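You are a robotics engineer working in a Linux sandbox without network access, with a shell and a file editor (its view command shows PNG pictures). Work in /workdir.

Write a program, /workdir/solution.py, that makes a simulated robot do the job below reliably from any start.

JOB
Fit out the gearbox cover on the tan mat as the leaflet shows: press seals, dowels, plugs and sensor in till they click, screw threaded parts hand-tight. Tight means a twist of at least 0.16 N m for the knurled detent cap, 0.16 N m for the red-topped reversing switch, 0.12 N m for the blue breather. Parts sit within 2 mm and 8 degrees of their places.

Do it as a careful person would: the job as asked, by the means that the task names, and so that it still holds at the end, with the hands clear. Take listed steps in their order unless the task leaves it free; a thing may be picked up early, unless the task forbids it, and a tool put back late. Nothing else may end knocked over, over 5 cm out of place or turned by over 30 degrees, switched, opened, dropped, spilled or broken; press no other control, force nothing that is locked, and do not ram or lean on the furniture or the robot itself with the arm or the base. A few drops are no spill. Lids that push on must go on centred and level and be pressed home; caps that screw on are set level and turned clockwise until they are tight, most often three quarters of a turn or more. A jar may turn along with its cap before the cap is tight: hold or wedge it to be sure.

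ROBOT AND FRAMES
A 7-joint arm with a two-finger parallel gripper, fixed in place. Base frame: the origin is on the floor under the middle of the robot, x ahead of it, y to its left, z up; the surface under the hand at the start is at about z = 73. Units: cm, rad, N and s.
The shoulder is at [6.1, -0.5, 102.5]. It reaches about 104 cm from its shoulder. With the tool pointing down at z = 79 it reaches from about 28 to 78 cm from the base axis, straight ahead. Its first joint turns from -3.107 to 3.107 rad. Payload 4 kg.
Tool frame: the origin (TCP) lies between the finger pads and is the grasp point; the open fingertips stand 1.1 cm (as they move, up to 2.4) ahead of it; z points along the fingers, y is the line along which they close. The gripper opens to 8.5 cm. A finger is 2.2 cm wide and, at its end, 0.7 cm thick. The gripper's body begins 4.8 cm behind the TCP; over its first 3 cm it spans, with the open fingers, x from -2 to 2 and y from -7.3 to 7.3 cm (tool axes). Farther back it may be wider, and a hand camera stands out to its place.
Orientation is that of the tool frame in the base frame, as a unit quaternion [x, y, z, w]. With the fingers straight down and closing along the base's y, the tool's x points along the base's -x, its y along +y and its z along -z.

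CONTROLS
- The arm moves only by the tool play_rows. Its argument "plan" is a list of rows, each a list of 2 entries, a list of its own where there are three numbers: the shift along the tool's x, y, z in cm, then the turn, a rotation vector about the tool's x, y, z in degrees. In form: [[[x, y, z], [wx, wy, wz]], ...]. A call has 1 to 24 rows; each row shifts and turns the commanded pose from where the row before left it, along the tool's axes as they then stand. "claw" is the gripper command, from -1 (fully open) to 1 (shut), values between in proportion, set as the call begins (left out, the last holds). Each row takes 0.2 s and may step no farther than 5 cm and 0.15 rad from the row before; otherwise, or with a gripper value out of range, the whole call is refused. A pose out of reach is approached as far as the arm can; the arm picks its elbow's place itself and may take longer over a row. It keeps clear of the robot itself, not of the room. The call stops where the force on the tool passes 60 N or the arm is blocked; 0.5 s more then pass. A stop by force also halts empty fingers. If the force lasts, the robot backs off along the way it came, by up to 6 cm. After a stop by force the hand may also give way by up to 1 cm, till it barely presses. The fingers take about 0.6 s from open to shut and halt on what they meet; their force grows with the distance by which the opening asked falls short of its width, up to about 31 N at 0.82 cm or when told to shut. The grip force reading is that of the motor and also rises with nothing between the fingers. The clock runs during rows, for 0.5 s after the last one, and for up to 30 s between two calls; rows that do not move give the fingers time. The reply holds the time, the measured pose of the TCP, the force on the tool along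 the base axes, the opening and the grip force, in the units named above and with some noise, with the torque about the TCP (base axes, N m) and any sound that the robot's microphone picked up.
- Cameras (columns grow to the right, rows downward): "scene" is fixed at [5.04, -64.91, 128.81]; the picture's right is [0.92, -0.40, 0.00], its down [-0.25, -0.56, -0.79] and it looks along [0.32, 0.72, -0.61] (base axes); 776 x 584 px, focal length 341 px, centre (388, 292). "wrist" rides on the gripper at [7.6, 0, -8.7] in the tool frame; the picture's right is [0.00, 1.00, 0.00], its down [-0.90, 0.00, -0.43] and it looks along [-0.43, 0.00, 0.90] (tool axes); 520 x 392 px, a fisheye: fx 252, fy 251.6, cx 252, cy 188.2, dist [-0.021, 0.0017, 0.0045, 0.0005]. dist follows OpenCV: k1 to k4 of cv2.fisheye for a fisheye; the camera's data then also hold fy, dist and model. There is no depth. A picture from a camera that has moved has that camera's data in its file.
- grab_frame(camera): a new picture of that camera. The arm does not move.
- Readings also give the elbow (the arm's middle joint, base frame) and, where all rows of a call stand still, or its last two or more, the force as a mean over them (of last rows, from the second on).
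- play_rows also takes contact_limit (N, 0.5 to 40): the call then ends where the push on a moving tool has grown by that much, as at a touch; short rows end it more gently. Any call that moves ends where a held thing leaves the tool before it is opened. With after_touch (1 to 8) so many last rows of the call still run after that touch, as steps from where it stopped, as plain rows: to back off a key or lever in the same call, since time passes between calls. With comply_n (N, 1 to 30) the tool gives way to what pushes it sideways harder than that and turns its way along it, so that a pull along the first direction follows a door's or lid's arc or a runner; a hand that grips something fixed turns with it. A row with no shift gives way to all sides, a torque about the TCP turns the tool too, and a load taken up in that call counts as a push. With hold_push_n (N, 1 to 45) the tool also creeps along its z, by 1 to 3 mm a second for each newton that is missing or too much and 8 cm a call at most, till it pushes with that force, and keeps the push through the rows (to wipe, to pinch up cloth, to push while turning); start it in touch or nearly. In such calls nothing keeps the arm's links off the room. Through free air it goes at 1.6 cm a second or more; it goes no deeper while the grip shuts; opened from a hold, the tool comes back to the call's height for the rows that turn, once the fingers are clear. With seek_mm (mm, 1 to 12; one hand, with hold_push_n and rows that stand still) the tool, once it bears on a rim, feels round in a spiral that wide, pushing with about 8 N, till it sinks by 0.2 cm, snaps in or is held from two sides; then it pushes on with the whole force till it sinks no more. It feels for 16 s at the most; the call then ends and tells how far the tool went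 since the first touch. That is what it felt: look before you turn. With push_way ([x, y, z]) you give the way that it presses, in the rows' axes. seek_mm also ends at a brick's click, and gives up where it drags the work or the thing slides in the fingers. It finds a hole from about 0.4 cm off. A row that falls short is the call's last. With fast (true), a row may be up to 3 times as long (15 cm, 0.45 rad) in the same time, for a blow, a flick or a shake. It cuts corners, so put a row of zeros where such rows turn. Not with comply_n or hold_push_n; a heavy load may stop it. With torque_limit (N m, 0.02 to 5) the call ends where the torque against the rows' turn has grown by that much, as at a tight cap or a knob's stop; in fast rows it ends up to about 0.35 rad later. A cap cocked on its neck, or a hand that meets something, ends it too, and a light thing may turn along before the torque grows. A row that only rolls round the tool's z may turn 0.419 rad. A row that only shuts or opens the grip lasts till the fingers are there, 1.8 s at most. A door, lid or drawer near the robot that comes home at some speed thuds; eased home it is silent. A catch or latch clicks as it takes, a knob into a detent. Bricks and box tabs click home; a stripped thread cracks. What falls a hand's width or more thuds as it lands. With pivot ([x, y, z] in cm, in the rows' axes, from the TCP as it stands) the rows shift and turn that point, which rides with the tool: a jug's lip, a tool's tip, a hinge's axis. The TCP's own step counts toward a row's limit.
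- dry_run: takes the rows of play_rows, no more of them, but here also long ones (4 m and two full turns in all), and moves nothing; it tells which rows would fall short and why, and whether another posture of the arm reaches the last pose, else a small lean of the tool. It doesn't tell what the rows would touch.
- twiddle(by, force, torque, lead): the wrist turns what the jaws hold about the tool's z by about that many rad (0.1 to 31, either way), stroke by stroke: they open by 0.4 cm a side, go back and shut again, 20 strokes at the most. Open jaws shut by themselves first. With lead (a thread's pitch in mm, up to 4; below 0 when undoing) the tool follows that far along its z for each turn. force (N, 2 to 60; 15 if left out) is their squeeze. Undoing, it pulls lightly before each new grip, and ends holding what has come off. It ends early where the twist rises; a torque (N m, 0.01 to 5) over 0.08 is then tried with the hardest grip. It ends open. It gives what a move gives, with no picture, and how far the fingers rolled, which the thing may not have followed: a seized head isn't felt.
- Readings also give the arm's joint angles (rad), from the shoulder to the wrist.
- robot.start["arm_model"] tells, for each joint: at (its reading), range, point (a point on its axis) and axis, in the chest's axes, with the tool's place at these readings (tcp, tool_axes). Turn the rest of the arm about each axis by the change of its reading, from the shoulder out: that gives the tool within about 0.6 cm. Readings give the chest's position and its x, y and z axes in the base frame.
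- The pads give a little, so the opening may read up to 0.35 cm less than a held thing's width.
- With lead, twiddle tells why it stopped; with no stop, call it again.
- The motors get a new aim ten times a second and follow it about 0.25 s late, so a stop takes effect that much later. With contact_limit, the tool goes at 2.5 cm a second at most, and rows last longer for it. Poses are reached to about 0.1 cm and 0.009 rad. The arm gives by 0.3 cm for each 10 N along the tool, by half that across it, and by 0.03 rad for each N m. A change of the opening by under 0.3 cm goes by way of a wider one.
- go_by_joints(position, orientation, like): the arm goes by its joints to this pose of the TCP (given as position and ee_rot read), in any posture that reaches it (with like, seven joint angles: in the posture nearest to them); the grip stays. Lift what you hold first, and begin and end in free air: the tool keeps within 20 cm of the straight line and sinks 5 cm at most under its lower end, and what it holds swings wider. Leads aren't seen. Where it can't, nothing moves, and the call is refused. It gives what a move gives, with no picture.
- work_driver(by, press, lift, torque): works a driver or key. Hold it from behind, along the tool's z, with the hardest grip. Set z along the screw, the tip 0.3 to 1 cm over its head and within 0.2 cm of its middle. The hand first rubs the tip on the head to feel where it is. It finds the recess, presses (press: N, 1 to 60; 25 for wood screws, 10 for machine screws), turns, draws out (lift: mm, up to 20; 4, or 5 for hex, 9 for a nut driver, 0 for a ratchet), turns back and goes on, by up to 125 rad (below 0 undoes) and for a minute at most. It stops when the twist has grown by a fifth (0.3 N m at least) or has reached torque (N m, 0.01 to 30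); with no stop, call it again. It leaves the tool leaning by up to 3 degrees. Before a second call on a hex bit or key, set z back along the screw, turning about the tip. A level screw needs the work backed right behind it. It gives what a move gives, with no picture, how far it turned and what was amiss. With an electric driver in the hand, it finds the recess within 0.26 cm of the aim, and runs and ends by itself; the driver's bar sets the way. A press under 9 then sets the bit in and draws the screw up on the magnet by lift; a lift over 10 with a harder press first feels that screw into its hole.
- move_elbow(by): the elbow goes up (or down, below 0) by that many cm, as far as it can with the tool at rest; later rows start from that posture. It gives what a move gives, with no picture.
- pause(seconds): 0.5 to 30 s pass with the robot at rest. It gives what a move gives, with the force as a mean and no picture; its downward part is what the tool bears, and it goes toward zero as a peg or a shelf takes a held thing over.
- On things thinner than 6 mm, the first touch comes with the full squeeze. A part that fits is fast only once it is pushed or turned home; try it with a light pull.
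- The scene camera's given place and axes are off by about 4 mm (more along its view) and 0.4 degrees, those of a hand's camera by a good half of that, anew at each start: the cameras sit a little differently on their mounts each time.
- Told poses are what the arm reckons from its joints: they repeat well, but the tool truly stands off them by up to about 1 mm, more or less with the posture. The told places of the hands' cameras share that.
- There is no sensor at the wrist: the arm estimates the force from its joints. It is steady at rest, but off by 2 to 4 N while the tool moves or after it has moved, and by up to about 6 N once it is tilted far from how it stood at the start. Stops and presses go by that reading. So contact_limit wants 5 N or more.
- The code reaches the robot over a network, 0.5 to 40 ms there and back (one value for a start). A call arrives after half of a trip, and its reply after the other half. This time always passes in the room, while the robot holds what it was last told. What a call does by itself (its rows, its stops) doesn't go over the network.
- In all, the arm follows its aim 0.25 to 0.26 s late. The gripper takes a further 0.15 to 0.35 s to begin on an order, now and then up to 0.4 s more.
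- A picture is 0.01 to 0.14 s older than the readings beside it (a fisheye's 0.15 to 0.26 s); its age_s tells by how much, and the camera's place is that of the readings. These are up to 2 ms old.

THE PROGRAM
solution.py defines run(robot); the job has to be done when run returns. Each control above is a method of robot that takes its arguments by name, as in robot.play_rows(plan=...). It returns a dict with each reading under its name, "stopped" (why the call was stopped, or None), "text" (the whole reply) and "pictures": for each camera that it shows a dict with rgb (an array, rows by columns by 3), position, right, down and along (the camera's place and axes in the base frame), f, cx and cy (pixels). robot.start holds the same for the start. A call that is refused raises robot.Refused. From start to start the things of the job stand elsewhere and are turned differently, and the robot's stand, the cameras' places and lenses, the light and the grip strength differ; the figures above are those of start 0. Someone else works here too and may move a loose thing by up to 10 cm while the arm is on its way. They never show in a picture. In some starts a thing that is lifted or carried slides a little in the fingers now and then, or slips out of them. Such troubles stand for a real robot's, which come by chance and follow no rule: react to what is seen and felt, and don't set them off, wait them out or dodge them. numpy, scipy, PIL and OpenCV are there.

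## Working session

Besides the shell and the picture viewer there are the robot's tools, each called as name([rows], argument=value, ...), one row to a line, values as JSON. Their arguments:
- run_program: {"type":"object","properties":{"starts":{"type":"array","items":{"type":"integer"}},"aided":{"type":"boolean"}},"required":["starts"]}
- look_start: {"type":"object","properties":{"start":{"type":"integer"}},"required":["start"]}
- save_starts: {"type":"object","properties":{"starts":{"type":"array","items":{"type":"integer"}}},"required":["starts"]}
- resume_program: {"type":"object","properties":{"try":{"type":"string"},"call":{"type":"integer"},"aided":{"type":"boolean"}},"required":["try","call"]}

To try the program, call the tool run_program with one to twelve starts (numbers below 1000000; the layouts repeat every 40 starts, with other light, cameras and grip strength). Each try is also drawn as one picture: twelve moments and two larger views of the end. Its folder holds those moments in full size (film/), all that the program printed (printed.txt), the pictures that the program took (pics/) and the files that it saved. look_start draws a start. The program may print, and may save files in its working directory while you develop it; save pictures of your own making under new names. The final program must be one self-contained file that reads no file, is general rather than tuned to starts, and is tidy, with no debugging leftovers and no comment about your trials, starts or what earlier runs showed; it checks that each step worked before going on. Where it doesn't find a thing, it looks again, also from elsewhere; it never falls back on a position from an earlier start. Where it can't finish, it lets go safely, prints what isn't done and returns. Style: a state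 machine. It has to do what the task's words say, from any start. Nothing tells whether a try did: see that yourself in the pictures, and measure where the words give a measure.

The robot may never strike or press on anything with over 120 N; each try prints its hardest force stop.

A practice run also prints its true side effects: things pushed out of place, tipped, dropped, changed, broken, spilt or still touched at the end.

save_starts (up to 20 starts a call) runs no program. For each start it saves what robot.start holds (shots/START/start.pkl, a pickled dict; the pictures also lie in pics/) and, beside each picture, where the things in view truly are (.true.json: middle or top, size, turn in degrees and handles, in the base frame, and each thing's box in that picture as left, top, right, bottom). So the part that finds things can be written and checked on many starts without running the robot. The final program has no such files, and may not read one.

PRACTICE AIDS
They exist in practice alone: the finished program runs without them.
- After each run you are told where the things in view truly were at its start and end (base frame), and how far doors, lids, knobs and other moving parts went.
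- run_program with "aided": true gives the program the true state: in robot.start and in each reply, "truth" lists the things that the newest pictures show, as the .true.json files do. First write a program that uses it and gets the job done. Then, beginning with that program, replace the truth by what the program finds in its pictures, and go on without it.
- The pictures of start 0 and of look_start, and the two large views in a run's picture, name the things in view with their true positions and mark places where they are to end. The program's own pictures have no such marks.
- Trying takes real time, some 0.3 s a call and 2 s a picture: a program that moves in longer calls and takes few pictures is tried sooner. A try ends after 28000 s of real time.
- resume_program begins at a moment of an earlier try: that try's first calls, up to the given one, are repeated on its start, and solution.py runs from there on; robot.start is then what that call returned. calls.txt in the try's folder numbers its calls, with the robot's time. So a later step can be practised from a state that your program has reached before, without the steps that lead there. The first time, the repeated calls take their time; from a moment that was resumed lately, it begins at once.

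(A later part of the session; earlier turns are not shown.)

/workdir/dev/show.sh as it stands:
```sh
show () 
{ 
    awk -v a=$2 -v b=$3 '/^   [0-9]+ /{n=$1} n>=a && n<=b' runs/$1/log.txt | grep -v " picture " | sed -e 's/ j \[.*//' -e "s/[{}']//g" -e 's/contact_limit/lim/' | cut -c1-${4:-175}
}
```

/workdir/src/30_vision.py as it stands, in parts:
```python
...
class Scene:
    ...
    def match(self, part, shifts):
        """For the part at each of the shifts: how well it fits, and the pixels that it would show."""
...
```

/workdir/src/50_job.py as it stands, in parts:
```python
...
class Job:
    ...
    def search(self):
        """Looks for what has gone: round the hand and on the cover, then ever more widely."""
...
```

```bash
cd /workdir && . dev/show.sh; show 017_start53 590 660 190 | grep -v "claw: -1.0" | cut -c1-190; echo ......; show 017_start58 314 380 200 | grep -v "claw: -1.0"
```

```text
   590 t1617 3  p[76.55, 20.26, 81.82] f[0, -1, 0] w2.48 g38.8 
   591 t1618 3  p[76.5, 20.27, 81.83] f[5, 2, 0] w2.48 g38.8 stopped in row 3: the arm was blocked; the commanded pose is now the measured one
   592 t1620 3  p[76.47, 20.25, 81.86] f[4, 2, -1] w2.48 g38.7 stopped in row 3: the arm was blocked; the commanded pose is now the measured one
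retake blue breather/vent sw 119 tilt -4
  TRUTH retake [76.5, 20.2, 79.0] yaw -16.0 tilt 0 z [77.3, 80.7] from bore [-0.03  0.02]
   594 t1622 1 claw: 0.18 p[75.31, 20.03, 84.7] f[0, 1, 0] w3.52 g0.1 
   595 t1625 8 lim: 8 p[76.56, 20.22, 82.05] f[2, 1, -2] w3.52 g0.0 
   596 t1647 twiddle by: -24.0, lead: -1.5 p[75.67, 21.17, 83.12] f[1, 0, 0] w0.0 g31.2 fingers rolled: -0.524 | strokes: 1 | stopped: the grip shut on nothing
   597 t1648 3 claw: 1.0 p[75.67, 21.17, 83.12] f[0, 0, -1] w0.0 g31.5 
take_out blue breather/vent sw -1 tilt 1
  TRUTH take_out [76.5, 20.2, 79.0] yaw 96.0 tilt 0 z [77.3, 80.7] from bore [-0.03  0.02] in hand off [0.62 1.08 1.5 ]
   599 t1650 6 lim: 20 p[75.02, 20.97, 85.14] f[0, 1, -2] w0.0 g30.4 
lost blue breather/vent sw -1 tilt 1
  TRUTH lost [76.5, 20.2, 79.0] yaw 96.0 tilt 0 z [77.3, 80.7] from bore [-0.03  0.02] in hand off [1.25 1.13 3.48]
   601 t1651 5  p[75.01, 20.96, 85.12] f[0, 1, -2] w0.0 g31.2 
   602 t1652 1  p[74.39, 20.74, 88.12] f[0, 1, -1] w0.0 g31.1 
search blue breather/vent sw -1 tilt 1
   603 t1654 8  p[44.66, 16.13, 104.06] f[0, 0, 0] w0.0 g31.2 
   604 t1660 go_by_joints  p[44.71, 15.99, 104.03] f[0, -1, -2] w0.0 g31.2 
  missing [] odd [(blue breathe, [76.8, 20.0, 78.7], [-0.2, 0.11, 0.97], 9282, 2830)]
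approach blue breather/vent sw 91 tilt 12
  TRUE [([76.5, 20.2, 79.0], 0)]
   619 t1697 15 claw: 0.06 p[75.66, 19.75, 87.33] f[2, 0, -2] w3.96 g0.2 
pick blue breather/vent sw -0 tilt 10
  part [77.15 19.84 77.05] axis [-0.2   0.11  0.97] q 3.28 grip cost 1.18 w 2.48 open 4.0 tilt 10
   620 t1698 1 claw: 0.06 p[75.94, 19.78, 85.41] f[2, -1, -2] w3.96 g0.1 
   621 t1698 1  p[76.17, 19.92, 83.63] f[1, -1, -1] w3.96 g0.0 
   622 t1700 5 lim: 10 p[76.61, 20.08, 81.37] f[1, 0, 0] w3.96 g0.0 
   623 t1701 1  p[76.59, 19.92, 81.53] f[1, 0, -1] w3.96 g0.0 
   624 t1701 1  p[76.56, 20.05, 81.39] f[1, 2, -3] w3.96 g0.0 
   625 t1703 3 claw: 1.0 p[76.51, 20.17, 81.49] f[1, 4, -2] w2.44 g38.9 
   626 t1704 4  p[76.53, 20.19, 81.5] f[16, 8, -18] w2.44 g38.6 
set_down blue breather/vent sw 0 tilt 9
  TRUTH set_down [76.5, 20.2, 79.0] yaw 96.0 tilt 0 z [77.3, 80.7] from bore [-0.03  0.02] in hand off [-0.18 -0.02 -0.32]
   628 t1706 11  p[72.32, 9.67, 87.45] f[2, 0, -1] w0.0 g31.0 stopped in row 8: the held thing left the tool; the commanded pose is now the measured one
lost blue breather/vent sw -9 tilt 7
  TRUTH lost [76.5, 20.2, 79.0] yaw 168.0 tilt 0 z [77.3, 80.7] from bore [-0.03  0.02] in hand off [  3.32 -10.52   6.14]
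   630 t1708 5  p[72.35, 9.63, 87.49] f[1, -1, -2] w0.0 g31.8 
   631 t1709 1  p[72.32, 9.66, 90.4] f[2, 0, -3] w0.0 g31.0 
search blue breather/vent sw -9 tilt 7
  missing [] odd [(blue breathe, [76.6, 20.2, 79.1], [-0.1, 0.05, 0.99], 6816, 2930)]
approach blue breather/vent sw 91 tilt 13
  TRUE [([76.5, 20.2, 79.0], 0)]
   646 t1745 8  p[44.7, 16.07, 104.06] f[3, -1, -2] w8.52 g0.1 
   647 t1749 go_by_joints  p[44.71, 15.95, 104.02] f[0, 1, -1] w8.52 g0.1 
   648 t1752 10 claw: 0.06 p[76.06, 19.98, 87.8] f[1, 1, -2] w3.96 g0.1 
pick blue breather/vent sw 0 tilt 5
  part [76.78 20.07 77.38] axis [-0.1   0.05  0.99] q 2.33 grip cost 1.09 w 2.48 open 4.0 tilt 5
   649 t1753 1 claw: 0.06 p[76.14, 20.06, 85.95] f[0, 1, 0] w3.96 g0.0 
   650 t1753 1  p[76.37, 20.11, 83.92] f[1, 0, 0] w3.96 g0.1 
   651 t1755 5 lim: 10 p[76.42, 20.17, 81.59] f[1, 0, 0] w3.96 g0.0 
   652 t1756 1  p[76.51, 20.09, 81.8] f[0, -1, -1] w3.96 g0.0 
   653 t1756 1  p[76.49, 20.21, 81.83] f[0, -1, -1] w3.96 g0.0 
   654 t1757 1  p[76.48, 20.14, 81.68] f[1, 0, -1] w3.96 g0.1 
   655 t1758 3 claw: 1.0 p[76.47, 20.16, 81.72] f[2, 1, -1] w2.48 g38.8 
   656 t1760 4  p[76.49, 20.17, 81.73] f[19, 5, -16] w2.48 g39.4 
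set_down blue breather/vent sw -0 tilt 4
  TRUTH set_down [76.5, 20.2, 79.0] yaw 168.0 tilt 0 z [77.3, 80.7] from bore [-0.03  0.02] in hand off [-0.09 -0.03  0.07]
   658 t1762 11  p[72.45, 11.69, 85.93] f[0, -1, 5] w0.0 g31.0 stopped in row 7: the held thing left the tool; the commanded pose is now the measured one
lost blue breather/vent sw -7 tilt 4
  TRUTH lost [76.5, 20.2, 79.1] yaw -137.0 tilt 0 z [77.4, 80.8] from bore [-0.03  0.02] in hand off [ 4.12 -8.35  4.31]
   660 t1763 5  p[72.03, 11.79, 84.88] f[1, 0, 0] w0.0 g31.1 
......
  TRUTH done [62.4, 21.9, 78.6] yaw -44.0 tilt 0 z [76.4, 80.8] from bore [-0.08  0.08]
next_step black speed sensor/sensor sw 0 tilt -0
approach hollow dowel/dowel 1 sw 0 tilt -0
   315 t742 9 claw: 0.32 p[47.67, 46.88, 82.56] f[1, 0, 0] w2.88 g0.1 
pick hollow dowel/dowel 1 sw 0 tilt -0
  part [47.64 46.84 73.  ] axis [0. 0. 1.] q 2.00 grip cost 0.00 w 1.4 open 2.9 tilt 0
   317 t744 1 claw: 0.32 p[47.72, 46.81, 80.83] f[1, 0, 0] w2.88 g0.0 
   318 t744 1  p[47.57, 46.85, 78.78] f[2, 0, 1] w2.88 g0.2 
   319 t746 5 lim: 10 p[47.63, 46.86, 76.7] f[2, 0, 0] w2.88 g0.1 
   320 t747 3 claw: 1.0 p[47.63, 46.86, 76.72] f[2, 0, 0] w1.4 g36.9 
   321 t749 4  p[47.61, 46.84, 79.79] f[2, 0, -1] w1.4 g37.3 
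carry hollow dowel/dowel 1 sw -0 tilt 0
  TRUTH carry [47.6, 46.9, 77.2] yaw -37.0 tilt 0 z [76.1, 78.3] from bore [-1.09 15.79] in hand off [ 0.04 -0.05 -0.03]
   323 t751 9  p[48.8, 31.13, 83.59] f[1, 0, -1] w1.4 g36.8 
set_in hollow dowel/dowel 1 sw 0 tilt -0
  TRUTH set_in [48.8, 31.1, 81.0] yaw -48.0 tilt 1 z [79.9, 82.1] from bore [ 0.11 -0.01] in hand off [ 0.01  0.02 -0.03]
   325 t752 5 lim: 8 p[48.67, 31.09, 81.33] f[2, -1, 0] w1.4 g37.2 
   326 t755 7 lim: 6 p[48.66, 31.17, 80.69] f[4, 1, -2] w1.4 g36.7 stopped in row 7: TOUCH
   327 t756 3 claw: 0.51 p[48.73, 31.12, 80.78] f[4, 1, 0] w2.16 g0.0 
   328 t757 3  p[48.77, 31.18, 84.84] f[2, -1, 0] w2.16 g0.1 
press hollow dowel/dowel 1 sw -0 tilt 0
  TRUTH press [48.3, 31.5, 77.9] yaw -41.0 tilt 60 z [76.7, 79.1] from bore [-0.39  0.39]
   330 t758 1 claw: 1.0 p[48.64, 31.1, 83.39] f[2, -1, 1] w0.0 g29.5 
   331 t760 3 lim: 8 p[48.69, 31.1, 82.0] f[2, 0, 1] w0.0 g29.3 
   332 t763 18 lim: 14 p[48.79, 31.06, 81.01] f[3, -1, 2] w0.0 g29.6 stopped in row 16: TOUCH
   333 t764 1  p[48.65, 31.08, 81.21] f[4, -2, 0] w0.0 g29.3 
   334 t767 15 lim: 26 p[48.77, 31.19, 80.99] f[-3, -4, 25] w0.0 g29.9 
   335 t768 1  p[48.76, 31.2, 80.99] f[1, -1, 19] w0.0 g29.8 
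   336 t772 17 lim: 40 p[48.88, 31.28, 80.94] f[-6, -6, 53] w0.0 g29.6 
   337 t773 1  p[48.89, 31.26, 80.97] f[-1, -1, 44] w0.0 g29.9 
   338 t773 1  p[48.07, 30.65, 82.12] f[0, 0, 0] w0.0 g29.8 
retake hollow dowel/dowel 1 sw 0 tilt -1
  TRUTH retake [48.3, 31.5, 77.9] yaw -19.0 tilt 63 z [76.6, 79.1] from bore [-0.39  0.39]
   340 t775 1 claw: 0.44 p[48.65, 31.22, 83.84] f[1, 1, 1] w2.41 g0.1 
   341 t777 8 lim: 8 p[48.63, 31.34, 80.72] f[2, 2, 3] w2.45 g1.4 
   342 t778 3 claw: 1.0 p[48.86, 31.11, 80.99] f[1, 0, 7] w0.0 g26.9 
take_out hollow dowel/dowel 1 sw -0 tilt 1
  TRUTH take_out [48.3, 31.5, 77.9] yaw -28.0 tilt 64 z [76.6, 79.1] from bore [-0.39  0.39] in hand off [-0.24 -0.65  0.47]
   344 t780 7 lim: 20 p[48.74, 31.12, 83.23] f[3, -1, -1] w0.0 g27.2 
lost hollow dowel/dowel 1 sw -0 tilt 0
  TRUTH lost [48.3, 31.5, 77.9] yaw -30.0 tilt 64 z [76.7, 79.1] from bore [-0.39  0.39] in hand off [-0.16 -0.56  2.71]
   346 t782 5  p[48.73, 31.11, 83.2] f[2, -1, -1] w0.0 g26.8 
   347 t782 1  p[48.72, 31.16, 86.22] f[2, 0, 0] w0.0 g27.2 
search hollow dowel/dowel 1 sw -0 tilt 0
  missing [] odd [(hollow dowel, [48.1, 31.8, 77.9], [0.37, -0.08, 0.92], 1127, 773)]
approach hollow dowel/dowel 1 sw 91 tilt 12
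  TRUE [([48.3, 31.5, 77.9], 64), ([35.6, 24.1, 74.1], 0)]
   363 t817 7  p[43.91, 17.83, 104.02] f[1, 0, 0] w8.53 g0.2 
   364 t822 go_by_joints  p[43.91, 17.69, 104.01] f[0, -1, 1] w8.53 g0.0 
   365 t824 8 claw: 0.32 p[35.85, 24.07, 82.7] f[0, 0, 0] w2.88 g0.0 
pick hollow dowel/dowel 1 sw -0 tilt 0
  part [35.7  24.06 73.  ] axis [0. 0. 1.] q 1.94 grip cost 1.00 w 1.4 open 2.9 tilt 0
   367 t828 1 claw: 0.32 p[35.69, 24.14, 80.66] f[1, 0, 1] w2.88 g0.1 
   368 t828 1  p[35.7, 23.99, 78.87] f[1, 0, 2] w2.88 g0.1 
   369 t830 5 lim: 10 p[35.69, 24.05, 76.74] f[1, 0, 1] w2.88 g0.1 
   370 t831 3 claw: 1.0 p[35.69, 24.06, 76.74] f[1, 0, 1] w1.4 g36.4 
   371 t833 4  p[35.66, 24.1, 79.82] f[1, -1, 0] w1.4 g36.9 
set_down hollow dowel/dowel 1 sw -0 tilt 0
  TRUTH set_down [35.6, 24.1, 77.2] yaw 20.0 tilt 0 z [76.1, 78.3] from bore [-13.09  -7.01] in hand off [-0.05 -0.04 -0.02]
   373 t834 3  p[37.6, 25.59, 79.14] f[2, 0, 2] w1.4 g37.1 
   374 t835 4 lim: 8 p[37.62, 25.7, 77.38] f[1, 0, 1] w1.4 g37.0 
   375 t837 8 lim: 5 p[37.59, 25.6, 76.73] f[2, 1, 4] w1.4 g36.9 
   376 t839 3 claw: 0.39 p[37.59, 25.61, 76.63] f[1, 0, 2] w2.63 g0.1 
   377 t840 3  p[37.53, 25.59, 80.6] f[2, 0, 1] w2.63 g0.0 
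approach hollow dowel/dowel 1 sw 15 tilt 0
   378 t845 6  p[43.95, 17.68, 104.05] f[1, 0, 1] w2.63 g0.1 
   379 t847 go_by_joints  p[43.95, 17.64, 104.0] f[1, 0, 0] w2.63 g0.1 
   380 t849 8 claw: 0.32 p[37.64, 25.77, 82.69] f[0, 0, 1] w2.95 g0.1 
```

```bash
cd /workdir && cat > dev/feet.py <<'E'
import re,glob,sys,numpy as np,collections
R=collections.defaultdict(list)
for d in sys.argv[1:]:
  for f in sorted(glob.glob(d+'/log.txt')):
    state='';name='';off=None;z=None;cur=None
    for l in open(f):
        m=re.match(r'([a-z_]+) (.*?)/',l)
        if m:
            if state=='set_in' and cur is not None: cur.append('' if m[1] in('press','start_thread','screw') else '!')
            state,name=m[1],m[2]
            if state=='set_in': cur=[]; R[name].append(cur)
        p=re.search(r' p\[(.*?)\]',l)
        if p: z=eval(p[1])[2]
        if state=='pick' and "'claw': 1.0" in l: off=z-73
        if state=='set_in' and p and off and ("'contact_limit': 6" in l or 'seek_mm' in l): cur.append(('s' if 'seek' in l else '')+f'{z-off-76:.2f}'+('' if 'stopped' in l or 'seek' in l else 'n')+('*' if 'snap' in l else ''))
        m=re.match(r'  TRUTH (press|take_out) .*tilt (\d+) z \[(.*?),',l)
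        if m and cur is not None and len(cur)<5 and not any('=' in c for c in cur): cur.append(f'={float(m[3])-76:.1f}'+(f'/{m[2]}' if int(m[2])>2 else ''))
for k,v in R.items(): print(k,':',' '.join(''.join(c) for c in v if len(c)>1)[:900]); print()
E
python dev/feet.py 'runs/017_*'
```

```text
large ball bearing : 0.23n=0.2 0.27n=0.2 0.21n=0.2 0.69s0.22=0.2 0.23n=0.2 0.65s0.32=0.2 0.51=0.2 0.27n=0.2 0.64s0.60!=0.2 0.27n=0.2 0.23n=0.2 0.20n=0.2 0.77s0.19=0.2

small ball bearing : 0.20n=0.2 0.15=0.2 0.26n=0.2 0.22n=0.2 0.74s0.28=0.2 0.31n=0.2 0.71s0.16=0.2 0.29n=0.2 0.22n=0.2 0.68s0.17=0.2 0.16n=0.2 0.27n=0.2

large oil seal : =1.0 =1.0 =1.0 =0.8/9 =0.7/8 =1.0 =1.0 =1.0 =0.7/8 =1.0 =1.0 =1.0

small oil seal : =1.0 =1.0 =0.9 =0.8/9 =1.0 =1.0 =1.0 =1.0 =0.7/12 =1.0 =1.0 =1.0 =1.0

detent plunger : 0.28n=0.2 0.19n=0.2 0.28n=0.2 0.22n=0.2 0.20n=0.2 0.30n=0.2 0.23n=0.2 0.28n=0.2 0.19n=0.2 0.19n=0.2 0.23n=0.2 0.30n=0.2

green detent spring : 1.33n=1.2 1.42n=1.2 2.47s1.18=1.2 1.19n=1.2 2.39s1.14=1.2 1.21n=1.2 1.39n=1.2 1.20n=1.2 1.29n=1.2 1.21n=1.2 1.22n=1.2 1.22n=1.2

knurled detent cap : 2.33n=1.8 2.29=1.8 2.32=1.8 2.30=1.8 4.05s4.05!=4.0/179 4.02s4.06!=4.0/179 4.04s4.06!=4.0/179 4.03s4.05!=4.0/180 4.40s4.46!=4.0/180 4.02s4.07!=4.0/179 4.01s4.05!=4.0/180 4.01s4.02!=4.0/180 4.01s4.08!=4.0/180 4.03s4.04!=4.0/180 2.34=1.8 2.27=1.8 2.29n=1.8 2.27n=1.8 2.26n=1.8 2.30n=1.8 2.24n=1.8

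blue breather : 1.59=1.1 1.93s1.54=1.1 1.56n=1.1 1.56=1.1 1.57n=2.0/3 2.23s1.55=2.1/3 1.99s1.54=1.3 1.55=1.1 1.58n=1.1 2.17s1.55=1.1 2.08s1.56=1.1 1.99s1.53=1.1 1.57n=1.1 1.54=1.1

red-topped reversing switch : 1.13n=0.7 1.17n=0.7 1.46s1.34=0.7 1.18n=0.7 1.41=0.7 1.15n=0.7 1.17n=0.7 1.37=0.7 1.18=0.7 1.15=0.7 1.17n=0.7 1.14n=0.7

black speed sensor : 1.84s0.38*=0.4 1.78s0.38*=0.4 1.81s0.42*=0.4 0.68n=0.5 0.59n=0.5 0.67n=0.5 2.02s0.42*=0.4 0.71n=0.5 0.73n=0.5 0.79n=0.5 0.67n=0.5 1.75s0.40*=0.4

hollow dowel : 1.13s0.40=0.6/4 1.10ns0.43=0.6 0.97=0.9/9 1.03s0.26=0.6 1.15s0.56=0.6/4 1.01ns0.16=0.3/5 1.00s0.44=0.5/4 1.12s0.32=0.3/5 1.08s0.36=0.4/3 1.05ns0.38=0.4/7 0.97=0.7/60 1.16s0.43=0.4/4 1.11s0.34=0.4/5 1.14s0.44=0.5/4 0.91n=0.8/3 1.03s0.33=0.4/5 1.05s0.40=0.4/5 1.12s0.51=0.6/4 0.97=0.8/10 0.98=0.9 1.02s0.34=0.5/7 1.11s0.37=0.5/6 0.93=0.9/5 0.98=1.0

yellow port plug : 0.76n=0.5 0.64n=0.5 1.38s0.81*=0.4 0.92n=0.5 0.70n=0.5 0.70n=0.5 0.69n=0.5 0.68n=0.5 0.64n=0.5 0.61n=0.5 0.72n=0.5 1.05s0.42*=0.4 0.71n=0.5 0.99s0.38*=0.4 0.77n=0.5 0.65n=0.5 0.62n=0.5 0.69n=0.5 0.62n=0.5 0.64n=0.5 0.86n=0.5 0.77n=0.5 0.69n=0.5 0.71n=0.5 0.64n=0.5 0.79n=0.5 0.66n=0.5 0.72n=0.5 0.70n=0.5 0.60n=0.5 0.61n=0.5 0.68n=0.5 0.97ns0.38*=0.4 0.95n=0.5 0.73n=0.5 1.00ns0.40*=0.4
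```

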